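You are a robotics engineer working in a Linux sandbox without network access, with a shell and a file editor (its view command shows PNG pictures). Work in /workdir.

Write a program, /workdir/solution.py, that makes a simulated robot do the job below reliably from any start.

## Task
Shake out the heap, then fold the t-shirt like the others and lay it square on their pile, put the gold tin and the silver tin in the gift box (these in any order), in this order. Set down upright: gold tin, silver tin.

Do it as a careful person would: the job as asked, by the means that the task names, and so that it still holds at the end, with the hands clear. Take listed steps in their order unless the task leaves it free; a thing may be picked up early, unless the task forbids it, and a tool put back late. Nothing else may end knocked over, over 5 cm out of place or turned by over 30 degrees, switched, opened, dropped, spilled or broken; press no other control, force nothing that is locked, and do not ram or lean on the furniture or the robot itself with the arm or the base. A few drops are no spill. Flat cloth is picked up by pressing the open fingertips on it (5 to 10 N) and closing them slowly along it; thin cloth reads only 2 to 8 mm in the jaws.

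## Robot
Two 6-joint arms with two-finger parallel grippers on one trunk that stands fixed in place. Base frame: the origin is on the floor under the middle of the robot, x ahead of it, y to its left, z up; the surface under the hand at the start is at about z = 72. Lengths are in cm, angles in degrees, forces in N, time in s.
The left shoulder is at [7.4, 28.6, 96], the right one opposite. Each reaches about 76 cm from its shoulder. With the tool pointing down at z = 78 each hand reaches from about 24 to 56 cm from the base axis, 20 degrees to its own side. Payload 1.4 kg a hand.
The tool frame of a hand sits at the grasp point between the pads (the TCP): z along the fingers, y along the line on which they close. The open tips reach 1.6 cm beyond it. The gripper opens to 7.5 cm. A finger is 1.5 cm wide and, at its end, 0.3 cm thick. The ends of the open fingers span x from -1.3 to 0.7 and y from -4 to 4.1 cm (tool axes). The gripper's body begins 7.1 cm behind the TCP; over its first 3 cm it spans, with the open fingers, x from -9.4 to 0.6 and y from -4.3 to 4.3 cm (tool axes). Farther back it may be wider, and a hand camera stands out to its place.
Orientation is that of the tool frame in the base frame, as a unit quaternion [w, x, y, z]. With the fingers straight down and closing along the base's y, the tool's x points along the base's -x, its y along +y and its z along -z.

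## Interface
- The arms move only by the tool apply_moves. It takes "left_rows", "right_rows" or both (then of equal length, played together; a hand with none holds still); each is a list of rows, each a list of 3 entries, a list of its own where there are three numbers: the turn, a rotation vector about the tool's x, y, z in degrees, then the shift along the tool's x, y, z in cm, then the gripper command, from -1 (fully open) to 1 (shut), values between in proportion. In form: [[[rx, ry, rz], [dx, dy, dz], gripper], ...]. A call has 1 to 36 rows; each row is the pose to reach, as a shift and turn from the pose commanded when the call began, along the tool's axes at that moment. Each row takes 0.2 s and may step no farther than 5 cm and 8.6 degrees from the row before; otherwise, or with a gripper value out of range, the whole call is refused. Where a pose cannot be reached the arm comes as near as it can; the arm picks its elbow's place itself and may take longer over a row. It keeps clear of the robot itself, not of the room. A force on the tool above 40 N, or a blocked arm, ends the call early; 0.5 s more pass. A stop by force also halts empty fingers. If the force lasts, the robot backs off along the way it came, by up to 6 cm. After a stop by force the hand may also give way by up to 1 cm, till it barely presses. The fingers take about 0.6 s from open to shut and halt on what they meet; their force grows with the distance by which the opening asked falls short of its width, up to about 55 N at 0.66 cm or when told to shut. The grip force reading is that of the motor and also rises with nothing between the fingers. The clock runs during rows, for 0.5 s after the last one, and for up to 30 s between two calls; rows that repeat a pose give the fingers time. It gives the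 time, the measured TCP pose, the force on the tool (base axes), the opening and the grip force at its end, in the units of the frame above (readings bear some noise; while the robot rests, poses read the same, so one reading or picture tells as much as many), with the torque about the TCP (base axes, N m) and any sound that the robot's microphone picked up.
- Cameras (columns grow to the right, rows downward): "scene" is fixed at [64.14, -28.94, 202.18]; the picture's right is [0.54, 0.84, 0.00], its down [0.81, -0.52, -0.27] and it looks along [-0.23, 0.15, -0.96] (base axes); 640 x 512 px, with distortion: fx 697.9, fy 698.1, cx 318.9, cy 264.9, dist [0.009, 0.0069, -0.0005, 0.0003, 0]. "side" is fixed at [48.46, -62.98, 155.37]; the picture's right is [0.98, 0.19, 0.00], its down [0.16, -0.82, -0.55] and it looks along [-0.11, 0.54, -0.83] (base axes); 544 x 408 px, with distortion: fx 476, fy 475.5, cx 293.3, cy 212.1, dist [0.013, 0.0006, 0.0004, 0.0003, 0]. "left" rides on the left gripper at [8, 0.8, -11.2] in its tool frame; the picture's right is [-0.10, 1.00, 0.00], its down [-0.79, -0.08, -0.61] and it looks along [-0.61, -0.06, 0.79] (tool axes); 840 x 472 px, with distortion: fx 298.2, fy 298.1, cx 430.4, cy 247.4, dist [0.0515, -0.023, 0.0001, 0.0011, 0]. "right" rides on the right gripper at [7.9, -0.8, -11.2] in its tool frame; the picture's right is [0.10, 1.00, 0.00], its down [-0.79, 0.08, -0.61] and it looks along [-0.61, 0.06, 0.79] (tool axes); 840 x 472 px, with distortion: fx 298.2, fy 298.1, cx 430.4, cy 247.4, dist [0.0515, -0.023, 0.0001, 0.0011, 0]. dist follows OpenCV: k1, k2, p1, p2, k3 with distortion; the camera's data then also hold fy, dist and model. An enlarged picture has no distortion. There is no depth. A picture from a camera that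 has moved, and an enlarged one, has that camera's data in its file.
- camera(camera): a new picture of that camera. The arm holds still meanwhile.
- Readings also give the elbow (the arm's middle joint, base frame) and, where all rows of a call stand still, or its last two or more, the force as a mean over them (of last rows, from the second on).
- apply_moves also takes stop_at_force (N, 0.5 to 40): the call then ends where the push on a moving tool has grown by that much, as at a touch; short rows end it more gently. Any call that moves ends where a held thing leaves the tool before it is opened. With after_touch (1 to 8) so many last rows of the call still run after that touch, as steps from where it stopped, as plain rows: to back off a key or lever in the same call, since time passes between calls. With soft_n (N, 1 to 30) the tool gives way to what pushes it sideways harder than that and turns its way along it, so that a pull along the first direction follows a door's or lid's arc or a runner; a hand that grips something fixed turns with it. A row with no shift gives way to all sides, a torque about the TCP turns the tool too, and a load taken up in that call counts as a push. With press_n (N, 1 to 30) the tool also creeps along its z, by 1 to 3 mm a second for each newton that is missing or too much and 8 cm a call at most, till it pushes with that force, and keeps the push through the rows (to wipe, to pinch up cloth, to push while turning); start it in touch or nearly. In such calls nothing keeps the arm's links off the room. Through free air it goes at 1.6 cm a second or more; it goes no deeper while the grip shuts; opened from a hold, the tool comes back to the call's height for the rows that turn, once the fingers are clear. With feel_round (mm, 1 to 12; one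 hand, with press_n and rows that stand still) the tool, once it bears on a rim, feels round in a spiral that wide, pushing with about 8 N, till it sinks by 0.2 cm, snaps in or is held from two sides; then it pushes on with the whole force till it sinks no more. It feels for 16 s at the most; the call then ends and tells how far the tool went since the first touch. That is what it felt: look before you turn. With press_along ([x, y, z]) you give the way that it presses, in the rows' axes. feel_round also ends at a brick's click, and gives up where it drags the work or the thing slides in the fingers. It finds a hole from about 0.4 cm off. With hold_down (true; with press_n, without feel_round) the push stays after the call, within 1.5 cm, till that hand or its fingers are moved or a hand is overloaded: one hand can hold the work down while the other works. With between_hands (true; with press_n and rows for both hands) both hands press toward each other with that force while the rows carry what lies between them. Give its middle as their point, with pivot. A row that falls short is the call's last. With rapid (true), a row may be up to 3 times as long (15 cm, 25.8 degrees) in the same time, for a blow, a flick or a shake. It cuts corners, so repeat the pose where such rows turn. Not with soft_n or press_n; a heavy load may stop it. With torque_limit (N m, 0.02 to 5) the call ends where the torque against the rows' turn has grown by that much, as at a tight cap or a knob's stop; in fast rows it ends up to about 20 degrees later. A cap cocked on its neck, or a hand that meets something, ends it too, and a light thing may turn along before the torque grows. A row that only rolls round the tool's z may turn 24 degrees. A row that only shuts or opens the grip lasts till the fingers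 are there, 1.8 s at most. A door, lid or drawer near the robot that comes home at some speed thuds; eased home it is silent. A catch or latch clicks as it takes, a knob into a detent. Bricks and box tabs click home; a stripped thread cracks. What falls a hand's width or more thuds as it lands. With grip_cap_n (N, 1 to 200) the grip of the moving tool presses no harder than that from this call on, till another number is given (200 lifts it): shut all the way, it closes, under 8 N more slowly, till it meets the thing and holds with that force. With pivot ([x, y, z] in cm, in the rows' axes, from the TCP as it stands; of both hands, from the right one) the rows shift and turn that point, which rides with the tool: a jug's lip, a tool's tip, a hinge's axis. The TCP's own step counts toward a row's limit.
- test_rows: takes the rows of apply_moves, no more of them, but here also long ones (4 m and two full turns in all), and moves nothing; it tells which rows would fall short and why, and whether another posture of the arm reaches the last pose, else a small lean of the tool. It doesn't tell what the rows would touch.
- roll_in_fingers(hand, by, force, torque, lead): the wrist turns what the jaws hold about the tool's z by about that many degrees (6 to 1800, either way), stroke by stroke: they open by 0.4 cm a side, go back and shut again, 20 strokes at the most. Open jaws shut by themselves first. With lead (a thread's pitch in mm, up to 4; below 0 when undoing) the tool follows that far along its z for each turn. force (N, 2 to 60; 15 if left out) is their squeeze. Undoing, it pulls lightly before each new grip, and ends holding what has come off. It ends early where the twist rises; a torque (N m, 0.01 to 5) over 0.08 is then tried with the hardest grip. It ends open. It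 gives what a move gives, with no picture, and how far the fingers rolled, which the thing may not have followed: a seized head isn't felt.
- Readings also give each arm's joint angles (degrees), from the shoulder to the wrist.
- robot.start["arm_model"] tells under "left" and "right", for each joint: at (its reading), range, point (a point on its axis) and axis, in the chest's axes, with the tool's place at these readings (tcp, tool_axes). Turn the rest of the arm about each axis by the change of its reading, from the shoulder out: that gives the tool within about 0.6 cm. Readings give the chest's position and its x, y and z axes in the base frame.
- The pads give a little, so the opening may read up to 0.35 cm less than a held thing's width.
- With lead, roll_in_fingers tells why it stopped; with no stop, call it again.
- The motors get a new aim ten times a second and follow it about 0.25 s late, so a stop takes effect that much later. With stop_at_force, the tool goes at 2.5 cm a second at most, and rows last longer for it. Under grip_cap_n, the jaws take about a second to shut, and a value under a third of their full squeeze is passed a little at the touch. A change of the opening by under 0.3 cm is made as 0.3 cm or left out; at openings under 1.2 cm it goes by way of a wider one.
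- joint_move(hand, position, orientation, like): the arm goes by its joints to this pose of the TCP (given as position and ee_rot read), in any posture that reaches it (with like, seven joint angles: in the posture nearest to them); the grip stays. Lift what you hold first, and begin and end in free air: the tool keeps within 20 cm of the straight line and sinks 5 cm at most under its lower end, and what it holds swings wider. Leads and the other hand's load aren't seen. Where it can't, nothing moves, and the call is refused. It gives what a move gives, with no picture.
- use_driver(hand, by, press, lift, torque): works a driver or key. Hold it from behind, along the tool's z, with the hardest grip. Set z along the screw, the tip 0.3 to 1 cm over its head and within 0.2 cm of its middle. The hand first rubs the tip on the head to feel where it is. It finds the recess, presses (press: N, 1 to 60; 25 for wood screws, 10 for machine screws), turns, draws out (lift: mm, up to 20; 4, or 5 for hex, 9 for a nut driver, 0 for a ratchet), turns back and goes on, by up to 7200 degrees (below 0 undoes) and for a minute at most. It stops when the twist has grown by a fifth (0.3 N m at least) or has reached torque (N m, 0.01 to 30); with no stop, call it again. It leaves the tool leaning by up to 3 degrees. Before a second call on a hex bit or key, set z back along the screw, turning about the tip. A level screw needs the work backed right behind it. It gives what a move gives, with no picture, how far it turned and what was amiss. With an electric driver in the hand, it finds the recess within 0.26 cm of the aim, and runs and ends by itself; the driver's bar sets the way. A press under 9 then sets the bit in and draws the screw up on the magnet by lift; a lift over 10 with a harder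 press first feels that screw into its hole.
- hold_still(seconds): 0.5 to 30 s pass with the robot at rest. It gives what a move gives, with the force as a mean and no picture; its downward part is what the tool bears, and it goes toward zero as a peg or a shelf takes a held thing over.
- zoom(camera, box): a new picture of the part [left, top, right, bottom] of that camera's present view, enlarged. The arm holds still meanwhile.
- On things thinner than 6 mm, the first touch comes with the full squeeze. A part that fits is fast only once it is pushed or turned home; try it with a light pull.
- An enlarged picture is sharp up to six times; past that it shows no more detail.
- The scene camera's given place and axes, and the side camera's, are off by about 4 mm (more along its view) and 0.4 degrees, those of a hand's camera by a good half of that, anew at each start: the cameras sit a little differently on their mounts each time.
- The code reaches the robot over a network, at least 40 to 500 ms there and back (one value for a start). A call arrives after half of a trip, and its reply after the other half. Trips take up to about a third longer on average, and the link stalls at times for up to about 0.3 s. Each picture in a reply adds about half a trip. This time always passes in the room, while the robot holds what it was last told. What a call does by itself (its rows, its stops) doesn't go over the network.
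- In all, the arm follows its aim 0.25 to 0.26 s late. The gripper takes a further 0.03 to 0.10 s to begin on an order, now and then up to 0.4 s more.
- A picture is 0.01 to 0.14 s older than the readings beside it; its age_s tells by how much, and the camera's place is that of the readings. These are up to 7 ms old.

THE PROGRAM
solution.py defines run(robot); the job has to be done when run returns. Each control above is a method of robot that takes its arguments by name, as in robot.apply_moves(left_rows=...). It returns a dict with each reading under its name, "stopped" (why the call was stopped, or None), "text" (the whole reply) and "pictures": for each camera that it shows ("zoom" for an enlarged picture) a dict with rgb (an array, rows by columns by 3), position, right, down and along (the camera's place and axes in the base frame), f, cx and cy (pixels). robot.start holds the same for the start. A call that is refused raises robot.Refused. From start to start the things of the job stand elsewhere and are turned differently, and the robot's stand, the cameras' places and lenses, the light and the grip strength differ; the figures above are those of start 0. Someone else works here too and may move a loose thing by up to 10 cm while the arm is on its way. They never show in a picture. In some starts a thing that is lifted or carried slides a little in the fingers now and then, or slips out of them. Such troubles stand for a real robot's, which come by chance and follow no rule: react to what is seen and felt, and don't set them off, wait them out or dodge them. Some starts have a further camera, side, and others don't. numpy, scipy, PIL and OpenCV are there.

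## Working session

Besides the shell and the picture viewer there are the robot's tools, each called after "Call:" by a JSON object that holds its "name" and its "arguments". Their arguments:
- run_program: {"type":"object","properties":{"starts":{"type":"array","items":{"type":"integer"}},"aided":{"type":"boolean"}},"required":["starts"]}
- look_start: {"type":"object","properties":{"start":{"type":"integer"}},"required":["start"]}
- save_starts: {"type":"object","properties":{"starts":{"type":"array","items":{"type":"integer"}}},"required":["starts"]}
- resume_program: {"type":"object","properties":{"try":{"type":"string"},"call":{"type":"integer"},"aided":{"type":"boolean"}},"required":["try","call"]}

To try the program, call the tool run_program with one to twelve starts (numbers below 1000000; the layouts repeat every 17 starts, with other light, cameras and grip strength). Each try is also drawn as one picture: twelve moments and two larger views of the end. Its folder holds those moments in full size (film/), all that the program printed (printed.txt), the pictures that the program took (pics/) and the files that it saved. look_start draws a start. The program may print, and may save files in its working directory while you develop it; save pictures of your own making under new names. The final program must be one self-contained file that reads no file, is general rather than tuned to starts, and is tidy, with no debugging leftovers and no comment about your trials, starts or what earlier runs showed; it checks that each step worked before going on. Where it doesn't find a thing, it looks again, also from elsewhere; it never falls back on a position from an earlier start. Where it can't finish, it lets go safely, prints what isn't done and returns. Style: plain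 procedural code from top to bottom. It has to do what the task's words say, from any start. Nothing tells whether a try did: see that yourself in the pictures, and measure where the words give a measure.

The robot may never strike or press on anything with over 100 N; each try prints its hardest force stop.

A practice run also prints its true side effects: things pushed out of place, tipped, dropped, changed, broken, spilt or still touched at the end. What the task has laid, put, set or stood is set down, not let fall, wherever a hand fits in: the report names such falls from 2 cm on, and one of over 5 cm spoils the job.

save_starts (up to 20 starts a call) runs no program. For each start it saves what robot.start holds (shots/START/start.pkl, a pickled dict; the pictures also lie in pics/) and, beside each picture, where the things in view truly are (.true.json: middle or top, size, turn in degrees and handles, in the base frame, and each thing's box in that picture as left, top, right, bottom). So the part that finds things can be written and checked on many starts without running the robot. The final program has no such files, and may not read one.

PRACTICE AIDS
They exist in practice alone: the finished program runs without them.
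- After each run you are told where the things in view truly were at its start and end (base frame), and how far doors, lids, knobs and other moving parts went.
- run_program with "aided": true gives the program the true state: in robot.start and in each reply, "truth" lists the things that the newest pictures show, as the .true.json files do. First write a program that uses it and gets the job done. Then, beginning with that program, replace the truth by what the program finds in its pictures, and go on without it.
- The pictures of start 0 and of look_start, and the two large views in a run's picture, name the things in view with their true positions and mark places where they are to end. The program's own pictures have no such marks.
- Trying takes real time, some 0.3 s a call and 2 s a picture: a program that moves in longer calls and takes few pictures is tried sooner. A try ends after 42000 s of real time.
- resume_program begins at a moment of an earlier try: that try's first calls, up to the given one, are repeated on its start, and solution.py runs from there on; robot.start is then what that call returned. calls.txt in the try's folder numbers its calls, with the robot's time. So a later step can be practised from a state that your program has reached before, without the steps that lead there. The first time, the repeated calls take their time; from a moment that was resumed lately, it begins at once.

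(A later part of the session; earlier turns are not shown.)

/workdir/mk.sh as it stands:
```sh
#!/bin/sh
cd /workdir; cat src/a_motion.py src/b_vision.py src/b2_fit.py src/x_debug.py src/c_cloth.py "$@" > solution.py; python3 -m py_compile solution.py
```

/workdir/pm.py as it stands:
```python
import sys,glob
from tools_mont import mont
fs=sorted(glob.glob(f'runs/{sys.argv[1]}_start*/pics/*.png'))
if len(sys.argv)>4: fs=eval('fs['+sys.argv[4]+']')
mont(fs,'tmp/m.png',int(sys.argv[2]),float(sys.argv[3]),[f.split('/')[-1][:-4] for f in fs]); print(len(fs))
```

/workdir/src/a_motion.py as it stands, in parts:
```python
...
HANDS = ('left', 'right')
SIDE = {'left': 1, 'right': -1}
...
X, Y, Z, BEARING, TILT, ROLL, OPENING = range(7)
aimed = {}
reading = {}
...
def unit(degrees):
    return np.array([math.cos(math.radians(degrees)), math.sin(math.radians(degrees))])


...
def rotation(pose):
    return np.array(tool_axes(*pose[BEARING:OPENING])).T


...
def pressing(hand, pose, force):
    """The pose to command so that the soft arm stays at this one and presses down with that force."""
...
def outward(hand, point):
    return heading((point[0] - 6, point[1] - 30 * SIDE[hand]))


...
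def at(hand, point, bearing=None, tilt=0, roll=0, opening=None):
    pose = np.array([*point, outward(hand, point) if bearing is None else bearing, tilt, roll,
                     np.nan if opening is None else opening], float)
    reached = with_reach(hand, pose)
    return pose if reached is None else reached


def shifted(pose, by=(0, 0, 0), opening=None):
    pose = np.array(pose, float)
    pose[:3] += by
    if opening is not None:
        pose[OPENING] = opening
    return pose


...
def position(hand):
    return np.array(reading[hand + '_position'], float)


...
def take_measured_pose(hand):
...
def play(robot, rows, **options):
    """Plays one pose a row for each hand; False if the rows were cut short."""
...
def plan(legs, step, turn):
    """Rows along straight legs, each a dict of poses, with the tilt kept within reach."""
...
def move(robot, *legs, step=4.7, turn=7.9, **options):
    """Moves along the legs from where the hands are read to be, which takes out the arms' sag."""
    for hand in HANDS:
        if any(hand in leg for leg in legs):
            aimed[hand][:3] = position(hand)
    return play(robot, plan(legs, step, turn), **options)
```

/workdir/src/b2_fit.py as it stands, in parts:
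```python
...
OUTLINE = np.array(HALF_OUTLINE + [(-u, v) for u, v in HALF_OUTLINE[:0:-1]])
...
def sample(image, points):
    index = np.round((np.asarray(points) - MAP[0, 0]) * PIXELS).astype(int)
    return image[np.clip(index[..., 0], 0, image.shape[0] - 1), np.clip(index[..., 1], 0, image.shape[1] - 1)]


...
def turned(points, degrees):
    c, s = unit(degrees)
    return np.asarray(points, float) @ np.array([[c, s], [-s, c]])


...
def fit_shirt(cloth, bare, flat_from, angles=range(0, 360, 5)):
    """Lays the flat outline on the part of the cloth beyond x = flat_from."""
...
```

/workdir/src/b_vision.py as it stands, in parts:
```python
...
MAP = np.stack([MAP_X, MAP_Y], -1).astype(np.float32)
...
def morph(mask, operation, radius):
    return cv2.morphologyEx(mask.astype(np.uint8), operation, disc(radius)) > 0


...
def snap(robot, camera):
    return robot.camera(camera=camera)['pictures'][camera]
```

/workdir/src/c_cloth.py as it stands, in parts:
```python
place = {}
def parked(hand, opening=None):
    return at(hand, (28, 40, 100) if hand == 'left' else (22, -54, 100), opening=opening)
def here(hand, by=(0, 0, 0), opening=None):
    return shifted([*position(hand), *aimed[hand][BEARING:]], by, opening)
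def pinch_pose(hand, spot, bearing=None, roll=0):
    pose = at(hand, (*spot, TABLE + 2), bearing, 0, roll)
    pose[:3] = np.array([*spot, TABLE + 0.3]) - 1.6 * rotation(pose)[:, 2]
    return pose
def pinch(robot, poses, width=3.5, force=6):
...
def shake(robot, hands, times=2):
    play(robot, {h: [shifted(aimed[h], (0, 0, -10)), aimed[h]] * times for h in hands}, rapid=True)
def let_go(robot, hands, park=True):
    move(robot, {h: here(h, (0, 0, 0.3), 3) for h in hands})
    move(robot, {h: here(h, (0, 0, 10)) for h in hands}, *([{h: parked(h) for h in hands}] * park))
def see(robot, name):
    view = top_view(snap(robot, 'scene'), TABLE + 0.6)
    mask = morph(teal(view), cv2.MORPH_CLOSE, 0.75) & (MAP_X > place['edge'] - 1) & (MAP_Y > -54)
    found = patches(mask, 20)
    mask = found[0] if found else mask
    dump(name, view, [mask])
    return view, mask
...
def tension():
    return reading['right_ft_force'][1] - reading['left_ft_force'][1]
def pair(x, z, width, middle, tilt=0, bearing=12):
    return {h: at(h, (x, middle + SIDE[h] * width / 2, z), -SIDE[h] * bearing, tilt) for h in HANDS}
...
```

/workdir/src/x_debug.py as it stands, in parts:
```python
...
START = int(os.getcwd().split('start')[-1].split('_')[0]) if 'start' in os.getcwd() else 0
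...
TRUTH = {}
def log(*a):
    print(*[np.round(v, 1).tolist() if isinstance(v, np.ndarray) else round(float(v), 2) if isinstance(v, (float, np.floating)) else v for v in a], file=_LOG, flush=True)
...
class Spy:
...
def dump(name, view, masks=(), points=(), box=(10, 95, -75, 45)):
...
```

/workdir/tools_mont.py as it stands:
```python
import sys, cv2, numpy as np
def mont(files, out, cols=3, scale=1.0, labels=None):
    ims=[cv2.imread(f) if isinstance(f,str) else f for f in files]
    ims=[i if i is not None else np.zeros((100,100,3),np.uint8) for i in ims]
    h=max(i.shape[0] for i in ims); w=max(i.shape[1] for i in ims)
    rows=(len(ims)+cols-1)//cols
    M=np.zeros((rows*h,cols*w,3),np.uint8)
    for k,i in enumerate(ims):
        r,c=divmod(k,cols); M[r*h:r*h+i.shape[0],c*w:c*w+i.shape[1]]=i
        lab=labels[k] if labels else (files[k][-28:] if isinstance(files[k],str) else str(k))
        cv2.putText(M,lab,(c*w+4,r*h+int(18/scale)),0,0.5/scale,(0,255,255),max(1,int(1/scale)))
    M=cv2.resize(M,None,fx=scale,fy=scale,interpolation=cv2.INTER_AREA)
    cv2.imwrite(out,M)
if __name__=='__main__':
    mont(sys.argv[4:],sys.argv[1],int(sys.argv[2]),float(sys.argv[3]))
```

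View /workdir/tmp/m.png

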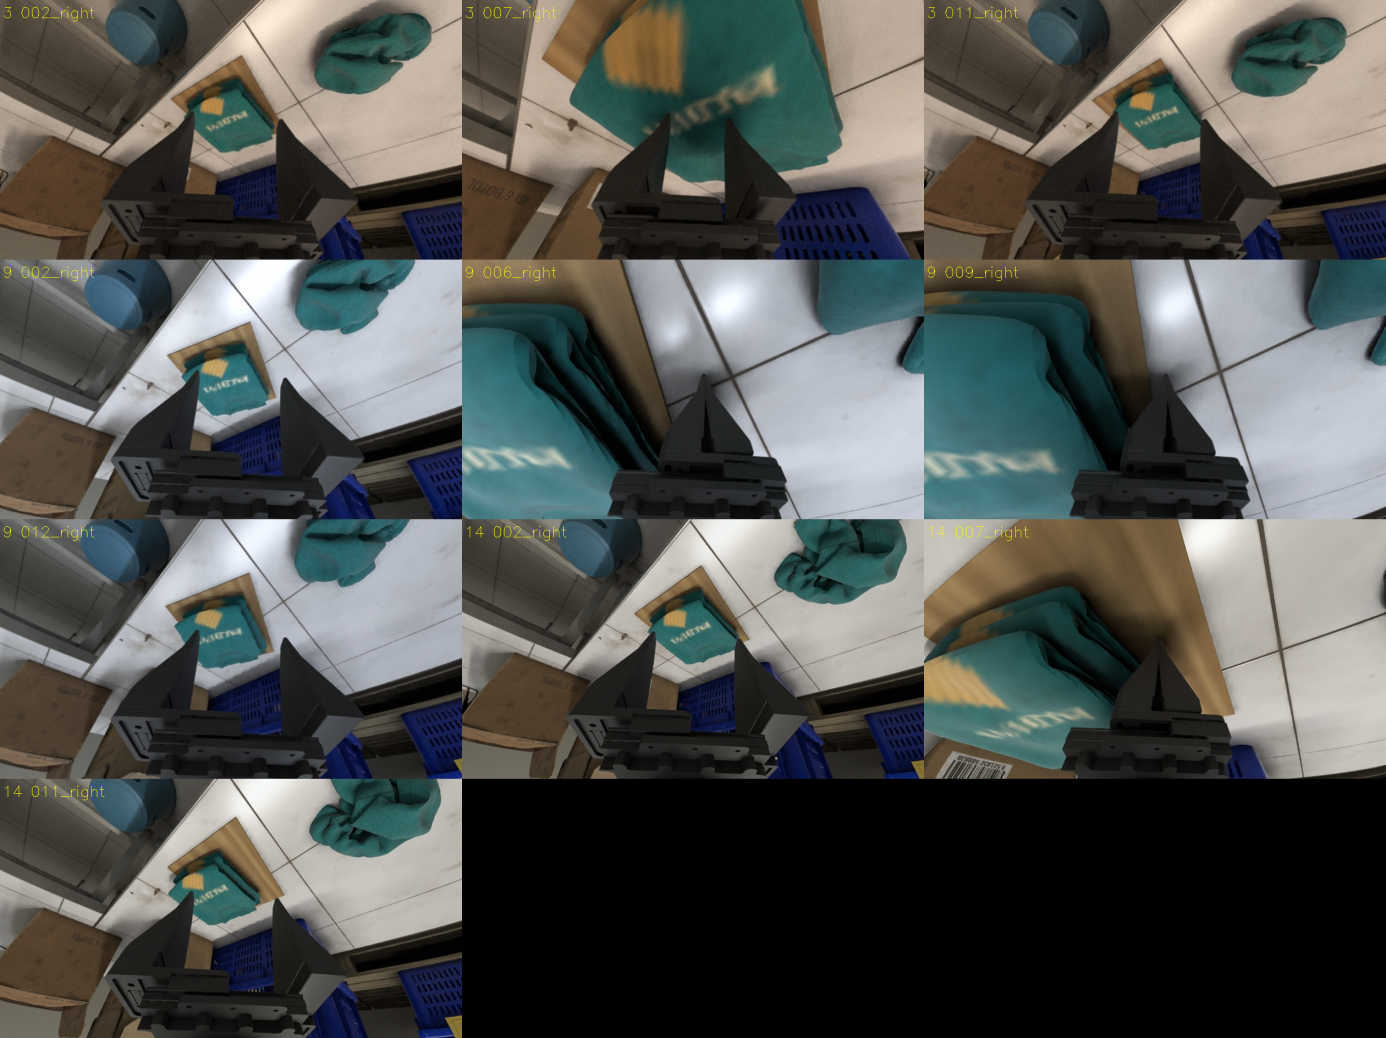

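```bash
cd /workdir
cat > src/e14.py <<'E'


PILES = {1: (45.2, -72.7, 1), 9: (41.8, -69.1, -21), 3: (41.5, -69, -8), 2: (46, -60, -21), 14: (44.1, -73, -7), 15: (48.2, -73.9, -2)}
def run(robot):
    robot = Spy(robot); reading.update(robot.start)
    for h in HANDS: take_measured_pose(h)
    *c, yaw = PILES[START]; c = np.array(c); f, l = unit(yaw), unit(yaw + 90)
    def tell():
        snap(robot, 'right')
        log('PILE', [(k[-7:], t['centre'][:2], t['yaw']) for k, t in TRUTH.items() if k.startswith('folded') or 'board' in k])
    def look(d=26):
        b = outward('right', c)
        move(robot, {'right': here('right', (0, 0, 10))}, {'right': at('right', (*(c - d * unit(b)), 104), b, 12, 0, 7.5)})
        tell()
    look(); log(TRUTH['t-shirt board'])
    if START == 9:
        p = at('right', (0, 0, 80), yaw - 60, 35); p[TILT] = 35; p[OPENING] = 0
        p[:3] = np.array([*(c + 16 * l - 2 * f), 72.1]) - 1.6 * rotation(p)[:, 2]
        move(robot, {'right': shifted(p, (0, 0, 12))}, {'right': shifted(p, (0, 0, 2))})
        q = shifted(pressing('right', p, 2), opening=0)
        move(robot, {'right': q}, step=1)
        for k in range(3):
            q = shifted(q, (*(-4 * l), 0))
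            play(robot, plan([{'right': q}], 1, 7))
            tell()
    else:
        force = {1: 8, 3: 14, 14: 20}[START]
        p = at('right', (*(c - 14.2 * f + 8 * l), 74.2), yaw - 90, 0, 0, 0)
        move(robot, {'right': shifted(p, (0, 0, 12))}, {'right': shifted(p, (0, 0, 2))})
        q = shifted(pressing('right', p, force), opening=0)
        move(robot, {'right': p}, {'right': q}, step=1)
        tell()
        for k in range(3):
            q = shifted(q, (*(5 * l - f), 0)); q[TILT] -= 4
            play(robot, plan([{'right': q}], 1, 7))
            tell()
    move(robot, {'right': here('right', (0, 0, 6))})
    look()
E
./mk.sh src/e14.py
```

```text
(no output)
```

Call:
{"name": "run_program", "arguments": {"starts": [9,1,3,14], "aided": true}}

```text
start 9: the program ran to its end; ended at 19 s after 13 calls; force stops 0; side effects: none; picture: runs/018_start9/film.png
truly, at the start (base frame, cm): teal promo t-shirt middle [40.2, -33.9, 75.5], its own corners (two of the hem, then the upper outer ends) [[34.1, -36.4, 72.1], [39.2, -31.6, 72.1], [51.0, -34.9, 72.1], [42.5, -37.8, 72.1]], the middle of its top edge [41.7, -36.1, 79.6], 17% lying open; gold tin middle [27.5, 11.6, 75.3], turned -81.0 degrees; gift box top [41.5, 10.0, 72.8], turned -81.0 degrees; silver tin middle [28.7, 4.3, 75.3], turned -81.0 degrees; barcode reader power key middle [28.0, 36.2, 76.3], slid to -0.0 (shut 0.0, open 0.2); barcode reader clear key middle [26.6, 33.8, 76.3], slid to -0.0 (shut 0.0, open 0.2); barcode reader middle [29.0, 34.0, 74.2], turned -30.0 degrees; strawberry wafer pack middle [47.0, 48.5, 73.1], turned -86.0 degrees; gift box middle [41.5, 10.0, 74.9], turned -81.0 degrees; gift tray middle [35.5, 9.1, 72.5], turned -81.0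 degrees
truly, at the end (base frame, cm): teal promo t-shirt middle [40.1, -34.0, 75.4], its own corners (two of the hem, then the upper outer ends) [[34.1, -36.4, 72.1], [39.2, -31.6, 72.1], [51.1, -34.9, 72.1], [42.5, -37.8, 72.1]], the middle of its top edge [41.5, -36.5, 79.4], 17% lying open; gold tin middle [27.5, 11.6, 75.3], turned -81.0 degrees; gift box top [41.5, 10.0, 72.8], turned -81.0 degrees; silver tin middle [28.7, 4.3, 75.3], turned -81.0 degrees; barcode reader power key middle [28.0, 36.2, 76.3], slid to -0.0 (shut 0.0, open 0.2); barcode reader clear key middle [26.6, 33.8, 76.3], slid to -0.0 (shut 0.0, open 0.2); barcode reader middle [29.0, 34.0, 74.2], turned -30.0 degrees; strawberry wafer pack middle [47.0, 48.5, 73.1], turned -86.0 degrees; folded teal t-shirt middle [39.8, -74.9, 77.8], turned -102.0 degrees; folded teal t-shirt middle [40.4, -74.4, 75.7], turned -103.0 degrees; gift box middle [41.5, 10.0, 74.9], turned -81.0 degrees; folded teal t-shirt middle [40.0, -73.8, 73.6], turned -107.0 degrees; gift tray middle [35.5, 9.1, 72.5], turned -81.0 degrees; t-shirt board middle [40.2, -73.1, 72.3], turned -107.0 degrees
truly, parts that move: barcode reader power key slides from 0 (shut) to 2 (open) mm: -0 at the start, -0 to -0 on the way, -0 at the end; barcode reader clear key slides from 0 (shut) to 2 (open) mm: -0 at the start, -0 to -0 on the way, -0 at the end

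start 1: the program ran to its end; ended at 19 s after 14 calls; force stops 1, the hardest at 54 N; side effects: none; picture: runs/018_start1/film.png
truly, at the start (base frame, cm): teal promo t-shirt middle [45.2, -38.9, 75.5], its own corners (two of the hem, then the upper outer ends) [[39.1, -41.4, 72.1], [44.2, -36.6, 72.1], [56.0, -39.9, 72.1], [47.5, -42.8, 72.1]], the middle of its top edge [46.7, -41.1, 79.6], 17% lying open; gold tin middle [34.0, 5.5, 75.3], turned -102.0 degrees; gift box top [46.5, -1.0, 72.8], turned -102.0 degrees; silver tin middle [32.5, -1.8, 75.3], turned -102.0 degrees; gift tray middle [40.6, 0.3, 72.5], turned -102.0 degrees; gift box middle [46.5, -1.0, 74.9], turned -102.0 degrees; barcode reader clear key middle [31.6, 28.8, 76.3], slid to -0.0 (shut 0.0, open 0.2); barcode reader middle [34.0, 29.0, 74.2], turned -30.0 degrees; barcode reader power key middle [33.0, 31.2, 76.3], slid to -0.0 (shut 0.0, open 0.2)
truly, at the end (base frame, cm): teal promo t-shirt middle [45.2, -38.9, 75.5], its own corners (two of the hem, then the upper outer ends) [[39.1, -41.4, 72.1], [44.2, -36.6, 72.1], [56.0, -39.9, 72.1], [47.5, -42.8, 72.1]], the middle of its top edge [46.7, -41.1, 79.6], 17% lying open; gold tin middle [34.0, 5.5, 75.3], turned -102.0 degrees; gift box top [46.5, -1.0, 72.8], turned -102.0 degrees; silver tin middle [32.5, -1.8, 75.3], turned -102.0 degrees; gift tray middle [40.6, 0.3, 72.5], turned -102.0 degrees; gift box middle [46.5, -1.0, 74.9], turned -102.0 degrees; barcode reader clear key middle [31.6, 28.8, 76.3], slid to -0.0 (shut 0.0, open 0.2); barcode reader middle [34.0, 29.0, 74.2], turned -30.0 degrees; barcode reader power key middle [33.0, 31.2, 76.3], slid to -0.0 (shut 0.0, open 0.2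); folded teal t-shirt middle [43.9, -70.7, 77.8], turned -96.0 degrees; folded teal t-shirt middle [44.4, -70.6, 75.7], turned -95.0 degrees; folded teal t-shirt middle [43.8, -71.4, 73.6], turned -98.0 degrees; t-shirt board middle [43.9, -70.8, 72.3], turned -96.0 degrees
truly, parts that move: barcode reader clear key slides from 0 (shut) to 2 (open) mm: -0 at the start, -0 to -0 on the way, -0 at the end; barcode reader power key slides from 0 (shut) to 2 (open) mm: -0 at the start, -0 to -0 on the way, -0 at the end

start 3: the program ran to its end; ended at 24 s after 15 calls; force stops 0; side effects: promo board was pushed out of place; picture: runs/018_start3/film.png
truly, at the start (base frame, cm): teal promo t-shirt middle [45.2, -33.9, 75.5], its own corners (two of the hem, then the upper outer ends) [[39.1, -36.4, 72.1], [44.2, -31.6, 72.1], [56.0, -34.9, 72.1], [47.5, -37.8, 72.1]], the middle of its top edge [46.7, -36.1, 79.6], 17% lying open; gold tin middle [33.2, 9.6, 75.3], turned -88.0 degrees; gift box top [46.8, 6.4, 72.8], turned -88.0 degrees; silver tin middle [33.4, 2.2, 75.3], turned -88.0 degrees; gift tray middle [40.8, 6.2, 72.5], turned -88.0 degrees; gift box middle [46.8, 6.4, 74.9], turned -88.0 degrees; barcode reader clear key middle [31.6, 33.8, 76.3], slid to -0.0 (shut 0.0, open 0.2); barcode reader middle [34.0, 34.0, 74.2], turned -30.0 degrees; barcode reader power key middle [33.0, 36.2, 76.3], slid to -0.0 (shut 0.0, open 0.2)
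truly, at the end (base frame, cm): teal promo t-shirt middle [45.2, -33.9, 75.5], its own corners (two of the hem, then the upper outer ends) [[39.1, -36.4, 72.1], [44.2, -31.6, 72.1], [56.0, -34.9, 72.1], [47.5, -37.8, 72.1]], the middle of its top edge [46.7, -36.1, 79.6], 17% lying open; gold tin middle [33.2, 9.6, 75.3], turned -88.0 degrees; gift box top [46.8, 6.4, 72.8], turned -88.0 degrees; silver tin middle [33.4, 2.2, 75.3], turned -88.0 degrees; folded teal t-shirt middle [40.2, -61.4, 77.8], turned -110.0 degrees; folded teal t-shirt middle [40.8, -61.4, 75.7], turned -109.0 degrees; gift tray middle [40.8, 6.2, 72.5], turned -88.0 degrees; folded teal t-shirt middle [40.0, -61.5, 73.6], turned -111.0 degrees; t-shirt board middle [40.2, -61.4, 72.3], turned -110.0 degrees; gift box middle [46.8, 6.4, 74.9], turned -88.0 degrees; barcode reader clear key middle [31.6, 33.8, 76.3], slid to -0.0 (shut 0.0, open 0.2); barcode reader middle [34.0, 34.0, 74.2], turned -30.0 degrees; barcode reader power key middle [33.0, 36.2, 76.3], slid to -0.0 (shut 0.0, open 0.2)
truly, parts that move: barcode reader clear key slides from 0 (shut) to 2 (open) mm: -0 at the start, -0 to -0 on the way, -0 at the end; barcode reader power key slides from 0 (shut) to 2 (open) mm: -0 at the start, -0 to -0 on the way, -0 at the end

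start 14: the program ran to its end; ended at 22 s after 14 calls; force stops 1, the hardest at 104 N; side effects: promo board was pushed out of place; picture: runs/018_start14/film.png
truly, at the start (base frame, cm): teal promo t-shirt middle [48.8, -36.1, 75.5], its own corners (two of the hem, then the upper outer ends) [[54.9, -33.7, 72.1], [49.8, -38.4, 72.1], [38.0, -35.1, 72.1], [46.4, -32.2, 72.1]], the middle of its top edge [47.3, -34.0, 79.7], 17% lying open; gold tin middle [34.7, 2.9, 75.3], turned -76.0 degrees; gift box top [48.7, 2.6, 72.8], turned -76.0 degrees; silver tin middle [36.5, -4.3, 75.3], turned -76.0 degrees; barcode reader clear key middle [31.6, 28.8, 76.3], slid to -0.0 (shut 0.0, open 0.2); barcode reader power key middle [33.0, 31.2, 76.3], slid to -0.0 (shut 0.0, open 0.2); barcode reader middle [34.0, 29.0, 74.2], turned -30.0 degrees; gift tray middle [42.9, 1.1, 72.5], turned -76.0 degrees; gift box middle [48.7, 2.6, 74.9], turned -76.0 degrees; strawberry wafer pack middle [52.0, 43.5, 73.1], turned -86.0 degrees
truly, at the end (base frame, cm): teal promo t-shirt middle [48.8, -36.1, 75.5], its own corners (two of the hem, then the upper outer ends) [[54.9, -33.7, 72.1], [49.8, -38.4, 72.1], [37.9, -35.1, 72.1], [46.4, -32.2, 72.1]], the middle of its top edge [47.3, -33.9, 79.7], 17% lying open; gold tin middle [34.7, 2.9, 75.3], turned -76.0 degrees; gift box top [48.7, 2.6, 72.8], turned -76.0 degrees; silver tin middle [36.5, -4.3, 75.3], turned -76.0 degrees; barcode reader clear key middle [31.6, 28.8, 76.3], slid to -0.0 (shut 0.0, open 0.2); barcode reader power key middle [33.0, 31.2, 76.3], slid to -0.0 (shut 0.0, open 0.2); barcode reader middle [34.0, 29.0, 74.2], turned -30.0 degrees; gift tray middle [42.9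, 1.1, 72.5], turned -76.0 degrees; gift box middle [48.7, 2.6, 74.9], turned -76.0 degrees; folded teal t-shirt middle [45.8, -58.8, 77.8], turned -112.0 degrees; folded teal t-shirt middle [46.8, -59.2, 75.7], turned -112.0 degrees; folded teal t-shirt middle [46.1, -59.3, 73.6], turned -115.0 degrees; t-shirt board middle [45.9, -59.5, 72.3], turned -113.0 degrees; strawberry wafer pack middle [52.0, 43.5, 73.1], turned -86.0 degrees
truly, parts that move: barcode reader clear key slides from 0 (shut) to 2 (open) mm: -0 at the start, -0 to -0 on the way, -0 at the end; barcode reader power key slides from 0 (shut) to 2 (open) mm: -0 at the start, -0 to -0 on the way, -0 at the end
```

```bash
cd /workdir; for s in 9 1 3 14; do echo == $s; grep -v "camera right" runs/018_start$s/log.txt | cut -c1-200 | sed 's/real [0-9]* //'; done
```

```text
== 9
1 look t=3.2 n 12  r [24.2, -49.9, 104.0] b-48 t12 err[-0.1, 0.1, -0.5] 1deg F[-0.7, 2.2, -1.6] w7.51
PILE [('shirt 2', [41.8, -69.1], -111.0), ('shirt 1', [42.4, -69.0], -110.0), ('shirt 0', [41.6, -69.2], -113.0), ('t board', [41.8, -69.2], -111.0)]
{'name': 't-shirt board', 'centre': [41.8, -69.2, 72.3], 'size': [25.0, 30.0, 0.6], 'yaw': -111.0, 'tilt': 0, 'foot_top_z': [72.0, 72.6]}
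3  t=6.2 n 9  r [45.5, -52.5, 75.4] b-81 t35 err[0.5, 0.2, 1.0] 1deg F[0.8, -0.9, 1.2] w0.00
4  t=7.8 n 4  r [44.8, -52.2, 72.7] b-81 t33 err[0.5, -0.1, 1.2] 1deg F[-2.1, 4.5, 13.9] w0.00
5  t=9.6 n 5  r [43.4, -56.0, 72.7] b-81 t33 err[1.8, 3.1, 1.2] 6deg F[-3.1, 9.9, 17.5] w0.00
PILE [('shirt 2', [41.8, -69.1], -111.0), ('shirt 1', [42.4, -69.0], -110.0), ('shirt 0', [41.6, -69.2], -113.0), ('t board', [41.8, -69.2], -111.0)]
7  t=11.7 n 5  r [42.0, -59.7, 72.7] b-81 t33 err[3.0, 6.2, 1.2] 14deg F[-0.7, 15.0, 16.0] w0.00
PILE [('shirt 2', [41.8, -69.1], -111.0), ('shirt 1', [42.4, -69.0], -110.0), ('shirt 0', [41.6, -69.2], -113.0), ('t board', [41.8, -69.2], -111.0)]
9  t=13.9 n 5  r [40.5, -63.4, 72.7] b-81 t33 err[3.9, 7.8, 1.2] 18deg F[0.5, 16.3, 16.7] w0.00
PILE [('shirt 2', [41.8, -69.1], -111.0), ('shirt 1', [42.4, -69.0], -110.0), ('shirt 0', [41.6, -69.2], -113.0), ('t board', [41.8, -69.2], -111.0)]
11  t=15.5 n 2  r [44.4, -55.6, 79.9] b-81 t33 err[-4.7, -6.7, -3.6] 4deg F[0.3, 1.6, 0.0] w0.00
12 look t=18.1 n 9  r [24.2, -49.9, 104.0] b-48 t12 err[0.6, -1.4, 1.0] 1deg F[-0.6, -0.7, -0.1] w7.51
PILE [('shirt 2', [39.8, -74.9], -102.0), ('shirt 1', [40.4, -74.4], -103.0), ('shirt 0', [40.0, -73.8], -107.0), ('t board', [40.2, -73.1], -107.0)]
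== 1
1 look t=2.7 n 10  r [27.6, -53.5, 104.0] b-47 t12 err[-0.4, 0.3, -0.2] 1deg F[-1.7, 0.9, -1.1] w7.49
PILE [('shirt 2', [45.2, -72.7], -89.0), ('shirt 1', [45.9, -72.1], -88.0), ('shirt 0', [45.0, -72.9], -91.0), ('t board', [45.2, -72.8], -89.0)]
{'name': 't-shirt board', 'centre': [45.2, -72.8, 72.3], 'size': [25.0, 30.0, 0.6], 'yaw': -89.0, 'tilt': 0, 'foot_top_z': [72.0, 72.6]}
3  t=5.6 n 9  r [30.9, -64.9, 76.2] b-89 t0 err[0.5, -0.4, 0.5] 1deg F[1.0, -1.0, -0.1] w0.00
4  t=7.5 n 6  r [30.4, -64.2, 72.1] b-89 t-2 err[0.6, -0.8, 2.7] 2deg F[-1.9, 0.1, 11.7] w0.00
PILE [('shirt 2', [45.2, -72.7], -89.0), ('shirt 1', [45.9, -72.1], -88.0), ('shirt 0', [45.0, -72.9], -91.0), ('t board', [45.2, -72.8], -89.0)]
6  t=9.9 n 6  r [29.3, -59.3, 72.1] b-89 t-6 err[1.6, -5.2, 2.7] 11deg F[-0.6, -5.0, 13.8] w0.00
PILE [('shirt 2', [45.2, -72.7], -89.0), ('shirt 1', [45.9, -72.1], -88.0), ('shirt 0', [45.0, -72.9], -91.0), ('t board', [45.2, -72.8], -90.0)]
8  t=12.1 n 6  r [28.2, -54.3, 72.1] b-89 t-10 err[2.8, -6.1, 2.6] 13deg F[-0.8, -4.9, 13.9] w0.00
PILE [('shirt 2', [44.7, -71.9], -92.0), ('shirt 1', [45.1, -71.5], -91.0), ('shirt 0', [44.5, -72.3], -94.0), ('t board', [44.7, -72.0], -92.0)]
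10  t=14.8 n 6 stopped in row 6 (right hand): the force on the tool passed its limit at 54 N (the readings are from after the stop); the commanded pose is now the measured one r [27.2, -49.3, 
    TEXT stops so far: 1, the hardest at 54 N | stopped in row 6 (right hand): the force on the tool passed its limit at 54 N (the readings are from after the stop); the commanded pose is now the meas
PILE [('shirt 2', [43.9, -70.7], -96.0), ('shirt 1', [44.4, -70.6], -95.0), ('shirt 0', [43.8, -71.4], -98.0), ('t board', [43.9, -70.8], -96.0)]
12  t=16.3 n 2  r [31.2, -55.4, 80.2] b-89 t-10 err[-1.1, 1.5, -0.6] 13deg F[-0.5, -0.1, -0.8] w0.00
    TEXT stops so far: 1, the hardest at 54 N
13 look t=18.9 n 9  r [27.6, -53.5, 104.0] b-47 t12 err[-3.5, 4.7, -1.2] 13deg F[-0.3, 0.7, -0.9] w7.46
    TEXT stops so far: 1, the hardest at 54 N
PILE [('shirt 2', [43.9, -70.7], -96.0), ('shirt 1', [44.4, -70.6], -95.0), ('shirt 0', [43.8, -71.4], -98.0), ('t board', [43.9, -70.8], -96.0)]
== 3
1 look t=2.7 n 10  r [24.0, -49.8, 104.0] b-48 t12 err[-0.3, 0.2, -0.4] 1deg F[0.0, 0.5, -0.3] w7.50
PILE [('shirt 2', [41.5, -69.0], -98.0), ('shirt 1', [42.0, -69.1], -97.0), ('shirt 0', [41.4, -69.8], -100.0), ('t board', [41.5, -69.1], -98.0)]
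{'name': 't-shirt board', 'centre': [41.5, -69.1, 72.3], 'size': [25.0, 30.0, 0.6], 'yaw': -98.0, 'tilt': 0, 'foot_top_z': [72.0, 72.6]}
3  t=5.8 n 10  r [28.6, -59.1, 76.2] b-98 t0 err[0.6, -0.1, 0.6] 1deg F[-0.1, -0.1, 0.5] w0.00
4  t=7.9 n 7  r [27.8, -58.0, 71.5] b-98 t-2 err[0.8, -1.2, 2.9] 3deg F[-1.1, -1.8, 16.9] w0.00
PILE [('shirt 2', [41.5, -69.0], -98.0), ('shirt 1', [42.0, -69.1], -97.0), ('shirt 0', [41.4, -69.8], -100.0), ('t board', [41.5, -69.1], -98.0)]
6  t=10.2 n 6  r [27.5, -52.9, 71.5] b-98 t-6 err[1.1, -5.6, 2.8] 10deg F[-4.5, -6.8, 19.2] w0.00
PILE [('shirt 2', [41.6, -69.0], -98.0), ('shirt 1', [42.0, -69.1], -97.0), ('shirt 0', [41.4, -69.8], -100.0), ('t board', [41.5, -69.0], -98.0)]
8  t=12.4 n 6  r [27.2, -47.8, 71.5] b-98 t-8 err[2.7, -7.7, 2.8] 16deg F[-5.1, -7.2, 21.2] w0.00
PILE [('shirt 2', [42.1, -67.6], -101.0), ('shirt 1', [42.6, -67.9], -100.0), ('shirt 0', [42.0, -68.5], -103.0), ('t board', [42.1, -67.7], -101.0)]
10  t=14.7 n 6  r [26.9, -42.7, 71.5] b-98 t-8 err[4.8, -8.8, 2.7] 20deg F[-3.9, -9.2, 23.4] w0.00
PILE [('shirt 2', [42.8, -65.0], -106.0), ('shirt 1', [43.4, -65.2], -105.0), ('shirt 0', [42.7, -65.5], -108.0), ('t board', [42.9, -65.1], -106.0)]
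12  t=16.2 n 2  r [31.7, -51.6, 80.2] b-36 t14 err[-4.8, 7.5, -4.2] 21deg F[0.5, -0.9, -1.4] w0.00
13 look t=22.1 n 36  r [25.2, -47.5, 96.7] b9 t6 err[0.8, 1.1, -2.7] 85deg F[-0.4, -0.9, 0.1] w3.21
    TEXT right hand out of reach, approached as far as the arm can: row 23 (row 23: joint 6 at its end (1 is at the shoulder); short by 0.1 cm and 3.0 degrees)
14 look t=23.2 n 16  r [24.0, -49.8, 104.0] b-48 t12 err[1.7, 3.1, -9.6] 171deg F[1.2, 1.0, -0.1] w4.86
    TEXT right hand out of reach, approached as far as the arm can: row 2 (row 2: joint 4, 6 at its end (1 is at the shoulder); short by 0.4 cm and 7.0 degrees)
PILE [('shirt 2', [40.2, -61.4], -110.0), ('shirt 1', [40.8, -61.4], -109.0), ('shirt 0', [40.0, -61.5], -111.0), ('t board', [40.2, -61.4], -110.0)]
== 14
1 look t=3.0 n 12  r [26.9, -53.5, 104.0] b-48 t12 err[-0.4, 0.4, -0.1] 1deg F[-1.1, 0.9, -0.9] w7.50
PILE [('shirt 2', [44.1, -73.0], -97.0), ('shirt 1', [44.6, -73.1], -96.0), ('shirt 0', [44.0, -73.8], -99.0), ('t board', [44.1, -73.1], -98.0)]
{'name': 't-shirt board', 'centre': [44.1, -73.1, 72.3], 'size': [25.0, 30.0, 0.6], 'yaw': -98.0, 'tilt': 0, 'foot_top_z': [72.0, 72.6]}
3  t=6.0 n 10  r [31.0, -63.3, 76.2] b-97 t0 err[0.5, -0.6, 0.5] 1deg F[0.9, -0.3, 0.5] w0.00
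4  t=8.4 n 9  r [29.8, -61.5, 69.2] b-97 t-4 err[1.2, -1.9, 4.9] 4deg F[-4.1, 1.0, 21.0] w0.00
PILE [('shirt 2', [44.1, -73.0], -97.0), ('shirt 1', [44.6, -73.1], -96.0), ('shirt 0', [44.0, -73.8], -99.0), ('t board', [44.1, -73.1], -98.0)]
6  t=10.5 n 6  r [29.4, -56.4, 69.2] b-97 t-8 err[1.7, -6.3, 4.7] 12deg F[-6.3, -5.4, 25.2] w0.00
PILE [('shirt 2', [44.2, -73.0], -97.0), ('shirt 1', [44.6, -73.0], -96.0), ('shirt 0', [44.0, -73.8], -99.0), ('t board', [44.1, -73.1], -98.0)]
8  t=12.7 n 6  r [29.0, -51.3, 69.2] b-97 t-8 err[2.7, -10.2, 4.5] 20deg F[-7.0, -7.5, 24.4] w0.00
PILE [('shirt 2', [44.2, -73.0], -98.0), ('shirt 1', [44.6, -73.0], -96.0), ('shirt 0', [44.0, -73.8], -99.0), ('t board', [44.2, -73.1], -98.0)]
10  t=17.0 n 17  r [28.6, -46.2, 69.2] b-97 t-8 err[7.9, -1.1, 4.1] 19deg F[-4.2, -12.4, 34.2] w0.00
PILE [('shirt 2', [46.4, -62.1], -112.0), ('shirt 1', [47.0, -61.9], -110.0), ('shirt 0', [46.3, -62.1], -113.0), ('t board', [46.4, -62.2], -112.0)]
12  t=18.6 n 2 stopped in row 2 (right hand): the force on the tool passed its limit at 104 N (the readings are from after the stop); the commanded pose is now the measured one r [36.6, -47.3,
    TEXT stops so far: 1, the hardest at 104 N | stopped in row 2 (right hand): the force on the tool passed its limit at 104 N (the readings are from after the stop); the commanded pose is now the me
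13 look t=21.7 n 12  r [26.9, -53.5, 104.0] b-48 t12 err[-0.3, 0.8, -0.0] 4deg F[-1.1, 0.9, -1.7] w7.50
    TEXT stops so far: 1, the hardest at 104 N
PILE [('shirt 2', [45.8, -58.8], -112.0), ('shirt 1', [46.8, -59.2], -112.0), ('shirt 0', [46.1, -59.3], -115.0), ('t board', [45.9, -59.5], -113.0)]
```

```bash
cd /workdir
cat > src/e15.py <<'E'


def apart(): return float(np.linalg.norm(position('left') - position('right')))
def held(hand, point, yaw):
    return at(hand, point, None, 0, yaw - outward(hand, point))
def run(robot):
    robot = Spy(robot); reading.update(robot.start); place['edge'] = 33
    for h in HANDS: aimed[h] = parked(h, 3)
    view, mask = see(robot, 'strip')
    points = MAP[mask]; y = (points[:, 1].min() + points[:, 1].max()) / 2 + 0.5
    row = points[abs(points[:, 1] - y) < 1]
    spots = {'left': np.array([row[:, 0].min() + 1.2, y]), 'right': np.array([row[:, 0].max() - 1.4, y])}
    log('spots', *spots.values())
    if not pinch(robot, {'left': pinch_pose('left', spots['left'], -62), 'right': pinch_pose('right', spots['right'], 62)}, 4.5, 7): return
    snap(robot, 'side')
    width = apart() + 1; centre = (spots['left'] + spots['right']) / 2
    def bar(centre, z, angle, yaws): return {h: held(h, (*(centre + SIDE[h] * width / 2 * unit(angle)), z), w) for h, w in zip(HANDS, yaws)}
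    move(robot, bar(centre, 101, 180, (-62, 62)), step=3)
    snap(robot, 'side')
    move(robot, bar(np.array([45, -12]), 101, 135, (-85, 30)), bar(np.array([38, -6]), 101, 90, (-105, -5)), step=3)
    snap(robot, 'side')
    move(robot, bar(np.array([36, -6]), 99, 90, (-105, -5)), bar(np.array([58, -6]), 77.5, 90, (-105, -5)), step=2.5)
    move(robot, bar(np.array([59, -6]), 76, 90, (-105, -5)))
    snap(robot, 'side')
    let_go(robot, HANDS)
    see(robot, 'half'); snap(robot, 'side')
E
./mk.sh src/e15.py; sed -n 112,116p runs/016_start11/calls.txt
```

```text
112 229.8 s apply_moves
113 229.9 s camera
114 230.2 s camera
115 233.3 s apply_moves
116 242.5 s apply_moves
```

Call:
{"name": "resume_program", "arguments": {"try": "016_start11", "call": 114, "aided": true}}

```text
start 11: the program ran to its end; ended at 265 s after 15 calls; force stops 0; side effects: none; picture: runs/019_start11/film.png
truly, at the start (base frame, cm): teal promo t-shirt middle [56.3, -47.1, 75.6], its own corners (two of the hem, then the upper outer ends) [[55.9, -54.5, 72.3], [54.2, -45.9, 74.0], [66.4, -45.6, 72.1], [48.6, -52.5, 72.1]], the middle of its top edge [61.1, -37.8, 72.3], 17% lying open; gold tin middle [42.8, -5.8, 75.3], turned -90.0 degrees; gift box top [56.3, -9.4, 72.8], turned -90.0 degrees; silver tin middle [42.8, -13.2, 75.3], turned -90.0 degrees; barcode reader clear key middle [41.6, 18.8, 76.3], slid to -0.0 (shut 0.0, open 0.2); barcode reader power key middle [43.0, 21.2, 76.3], slid to -0.0 (shut 0.0, open 0.2); barcode reader middle [44.0, 19.0, 74.2], turned -30.0 degrees; gift tray middle [50.3, -9.5, 72.5], turned -90.0 degrees; gift box middle [56.3, -9.4, 74.9], turned -90.0 degrees
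truly, at the end (base frame, cm): teal promo t-shirt middle [50.9, -2.6, 73.5], its own corners (two of the hem, then the upper outer ends) [[46.0, -4.4, 72.2], [44.9, 10.0, 72.2], [46.9, 0.0, 72.1], [48.1, -12.3, 72.7]], the middle of its top edge [35.8, -5.9, 72.2], 38% lying open; gold tin middle [63.8, 13.8, 75.3], turned -94.0 degrees; gift box top [74.9, 13.0, 72.8], turned -92.0 degrees; silver tin middle [61.4, 9.6, 75.3], turned -91.0 degrees; barcode reader power key middle [43.0, 21.2, 76.3], slid to -0.0 (shut 0.0, open 0.2); barcode reader clear key middle [41.6, 18.8, 76.3], slid to -0.0 (shut 0.0, open 0.2); barcode reader middle [44.0, 19.0, 74.2], turned -30.0 degrees; strawberry wafer pack middle [62.0, 33.5, 73.1], turned -86.0 degrees
truly, parts that move: barcode reader clear key slides from 0 (shut) to 2 (open) mm: -0 at the start, -0 to -0 on the way, -0 at the end; barcode reader power key slides from 0 (shut) to 2 (open) mm: -0 at the start, -0 to -0 on the way, -0 at the end
```

```bash
cd /workdir; cut -c1-240 runs/019_start11/log.txt; python3 pm.py 019 3 0.7 2:
```

```text
1 see camera scene [[51, 5, 72], [48, 1, 72], [50, -30, 72], [46, -30, 73]] neck [47.0, -43.7, 72.4] open 0.58
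spots [37.20000076293945, -19.899999618530273] [57.400001525878906, -19.899999618530273]
2 pinch t=234.7 real 4 n 18  l [36.9, -19.3, 77.7] b-62 t26 err[0.6, 0.5, 4.7] 1deg F[-1.6, 3.2, 0.3] w4.52 | r [57.2, -20.2, 77.9] b62 t12 err[-0.8, -0.7, 6.3] 2deg F[0.2, -1.1, 0.2] w4.50
    TEXT right hand out of reach, approached as far as the arm can: row 16 (row 16: the arm would meet the other arm; short by 0.9 cm and 2.0 degrees)
3 pinch t=248.9 real 160 n 15  l [36.9, -19.3, 75.7] b-62 t26 err[0.6, -0.1, -0.4] 2deg F[3.3, -3.0, 0.0] w0.47 | r [57.2, -20.2, 75.9] b62 t12 err[-0.8, 0.4, -0.7] 3deg F[-1.4, -0.5, -0.8] w0.39
4  camera side
5  t=251.4 real 189 n 9  l [37.3, -19.9, 101.0] b-58 t44 err[0.0, 0.2, -8.3] 7deg F[2.1, -1.3, 0.1] w0.47 | r [57.3, -19.9, 101.0] b11 t28 err[-0.3, -0.1, -6.8] 10deg F[2.6, 1.0, -0.8] w0.39
    TEXT left hand out of reach, approached as far as the arm can: row 7 (row 7: the arm would meet the other arm; short by 1.1 cm and 1.0 degrees)
6  camera side
7  t=252.5 real 197 n 11  l [38.0, 4.0, 101.0] b-39 t10 err[-0.9, -23.0, -7.4] 51deg F[2.6, -2.3, -0.2] w0.47 | r [38.0, -16.0, 101.0] b24 t6 err[18.2, -4.0, -4.5] 62deg F[-3.8, 0.0, -2.3] w0.39
    TEXT left hand out of reach, approached as far as the arm can: row 1 (row 1: the arm would meet the other arm; short by 1.9 cm and 4.0 degrees)
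8  camera side
9  t=258.0 real 249 n 23  l [58.0, 4.0, 77.5] b-27 t18 err[-0.6, -1.6, 1.2] 2deg F[0.1, -0.5, -0.6] w0.44 | r [58.0, -16.0, 77.5] b15 t14 err[1.4, 0.9, 0.8] 2deg F[2.2, 1.1, 0.5] w0.36
10  t=258.8 real 259 n 1  l [59.0, 4.0, 76.0] b-26 t20 err[0.2, -1.1, 0.8] 4deg F[-0.7, -1.2, 1.4] w0.44 | r [59.0, -16.0, 76.0] b15 t16 err[0.0, 0.6, -1.3] 2deg F[2.7, 2.7, 0.1] w0.36
11  camera side
12 let_go t=259.9 real 271 n 1  l [59.2, 2.9, 77.1] b-26 t20 err[0.1, 0.6, -0.6] 3deg F[-0.6, -0.6, 1.3] w2.94 | r [59.0, -15.4, 75.0] b15 t16 err[-0.1, -1.0, -0.2] 1deg F[0.9, -0.4, 0.0] w2.96
13 let_go t=264.6 real 286 n 20  l [28.0, 40.0, 100.0] b24 t0 err[0.6, 2.2, -1.4] 2deg F[0.6, 0.0, -0.3] w2.94 | r [22.0, -54.0, 100.0] b-56 t0 err[-0.9, -0.2, -0.1] 2deg F[-1.4, 0.7, -0.7] w2.96
14 see camera scene [[46, -4, 72], [45, 10, 72], [47, 0, 72], [48, -12, 73]] neck [35.8, -5.9, 72.2] open 0.38
15  camera side
6
```

View /workdir/tmp/m.png

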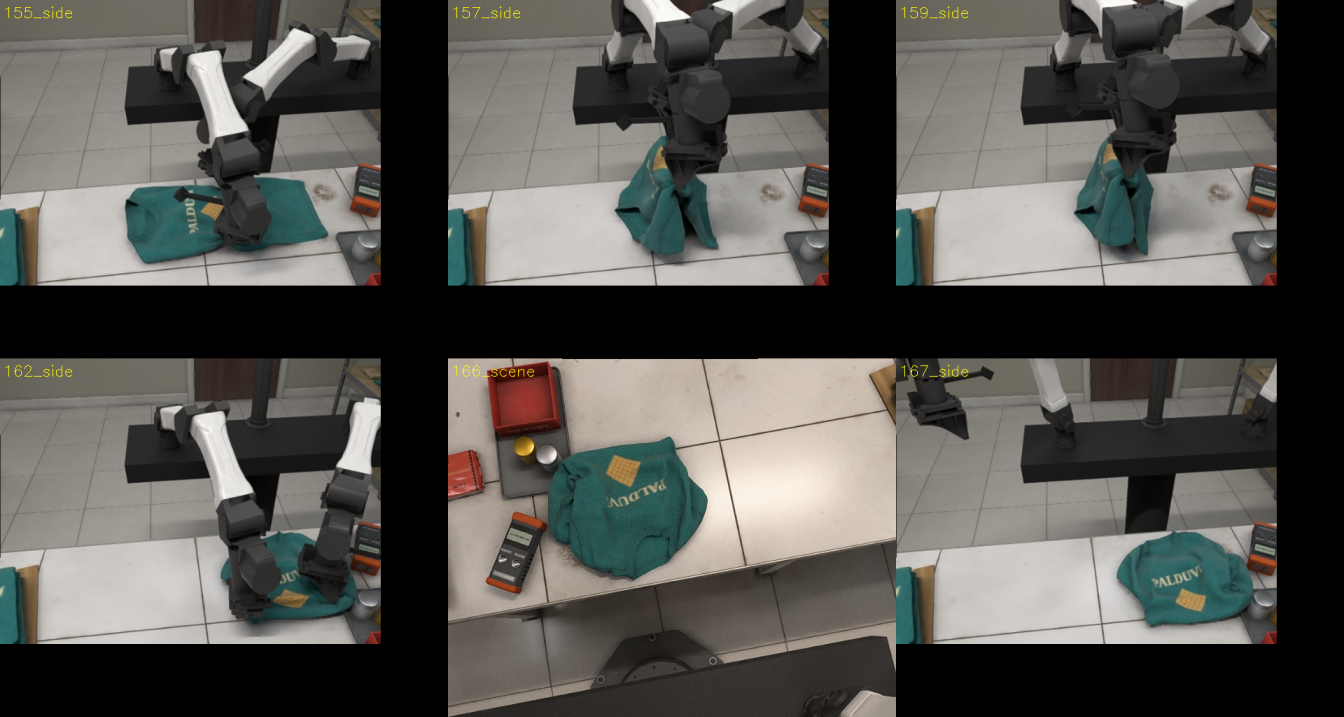

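```bash
cd /workdir
cat > src/e16.py <<'E'


def apart(): return float(np.linalg.norm(position('left') - position('right')))
def on_shirt(fit, u, v): return turned((u, v), fit['angle']) + fit['origin']
def inside_edge(mask, start, direction, inset):
    line = start + np.arange(-6, 8, 0.25)[:, None] * direction
    return line[np.nonzero(sample(mask, line))[0].max()] - inset * direction
def run(robot):
    robot = Spy(robot); reading.update(robot.start); place['edge'] = 33
    aimed['left'] = np.array([28, -1.2, 96, -12, 0, 0, 0.]); aimed['right'] = np.array([28, -32.8, 96, 12, 0, 0, 0.])
    move(robot, pair(38, 88, 31, -17), pair(42, 78, 30, -17))
    let_go(robot, HANDS)
    view, mask = see(robot, 'top')
    bare = morph((view.min(2) > 0.45) & ~mask, cv2.MORPH_CLOSE, .5) & ~mask
    fit = fit_shirt(mask, bare, 44, range(65, 116, 5))
    up = turned((0, -1), fit['angle'])
    spots = {h: inside_edge(mask, on_shirt(fit, 12 * SIDE[h], 3.8), up, 1.4) for h in HANDS}
    log('fit', fit['angle'], fit['origin'], fit['score'], *spots.values())
    dump('fit', view, [mask], [*spots.values(), *(on_shirt(fit, *p) for p in OUTLINE)])
    if not pinch(robot, {h: pinch_pose(h, s) for h, s in spots.items()}, 3): return
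    width = apart() + 2; middle = -13; a = 36
    move(robot, {h: here(h, (0, 0, 10)) for h in HANDS}, pair(48, 124, width, middle, bearing=8))
    log('tension', tension(), apart())
    shake(robot, HANDS)
    snap(robot, 'side')
    move(robot, pair(a, 121, width, middle, bearing=8), {**pair(a, 121, width, middle, bearing=8), 'rows': 3})
    move(robot, pair(a, 117, width, middle, bearing=8), pair(a + 24, 93, width, middle, bearing=8), step=2.5)
    snap(robot, 'side')
    move(robot, pair(a + 10, 79, width, middle, bearing=8), pair(a + 4, 75.5, width - 1.5, middle, bearing=8), step=2.5)
    let_go(robot, HANDS)
    see(robot, 'half'); snap(robot, 'side')
E
./mk.sh src/e16.py
```

```text
(no output)
```

Call:
{"name": "resume_program", "arguments": {"try": "013_start11", "call": 84, "aided": true}}

```text
start 11: the program ran to its end; ended at 203 s after 17 calls; force stops 0; side effects: none; picture: runs/020_start11/film.png
truly, at the start (base frame, cm): teal promo t-shirt middle [56.3, -47.1, 75.6], its own corners (two of the hem, then the upper outer ends) [[55.9, -54.5, 72.3], [54.2, -45.9, 74.0], [66.4, -45.6, 72.1], [48.6, -52.5, 72.1]], the middle of its top edge [61.1, -37.8, 72.3], 17% lying open; gold tin middle [42.8, -5.8, 75.3], turned -90.0 degrees; gift box top [56.3, -9.4, 72.8], turned -90.0 degrees; silver tin middle [42.8, -13.2, 75.3], turned -90.0 degrees; barcode reader clear key middle [41.6, 18.8, 76.3], slid to -0.0 (shut 0.0, open 0.2); barcode reader power key middle [43.0, 21.2, 76.3], slid to -0.0 (shut 0.0, open 0.2); barcode reader middle [44.0, 19.0, 74.2], turned -30.0 degrees; gift tray middle [50.3, -9.5, 72.5], turned -90.0 degrees; gift box middle [56.3, -9.4, 74.9], turned -90.0 degrees
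truly, at the end (base frame, cm): teal promo t-shirt middle [42.8, -13.1, 72.4], its own corners (two of the hem, then the upper outer ends) [[30.8, -30.4, 64.8], [32.6, 2.4, 65.2], [49.4, 9.5, 72.2], [46.4, -32.2, 72.9]], the middle of its top edge [43.5, -11.7, 73.6], 44% lying open; gold tin middle [63.8, 13.8, 75.3], turned -94.0 degrees; gift box top [74.9, 13.0, 72.8], turned -92.0 degrees; silver tin middle [61.4, 9.6, 75.3], turned -91.0 degrees; barcode reader power key middle [43.0, 21.2, 76.3], slid to -0.0 (shut 0.0, open 0.2); barcode reader clear key middle [41.6, 18.8, 76.3], slid to -0.0 (shut 0.0, open 0.2); barcode reader middle [44.0, 19.0, 74.2], turned -30.0 degrees; strawberry wafer pack middle [62.0, 33.5, 73.1], turned -86.0 degrees
truly, parts that move: barcode reader clear key slides from 0 (shut) to 2 (open) mm: -0 at the start, -0 to -0 on the way, -0 at the end; barcode reader power key slides from 0 (shut) to 2 (open) mm: -0 at the start, -0 to -0 on the way, -0 at the end
```

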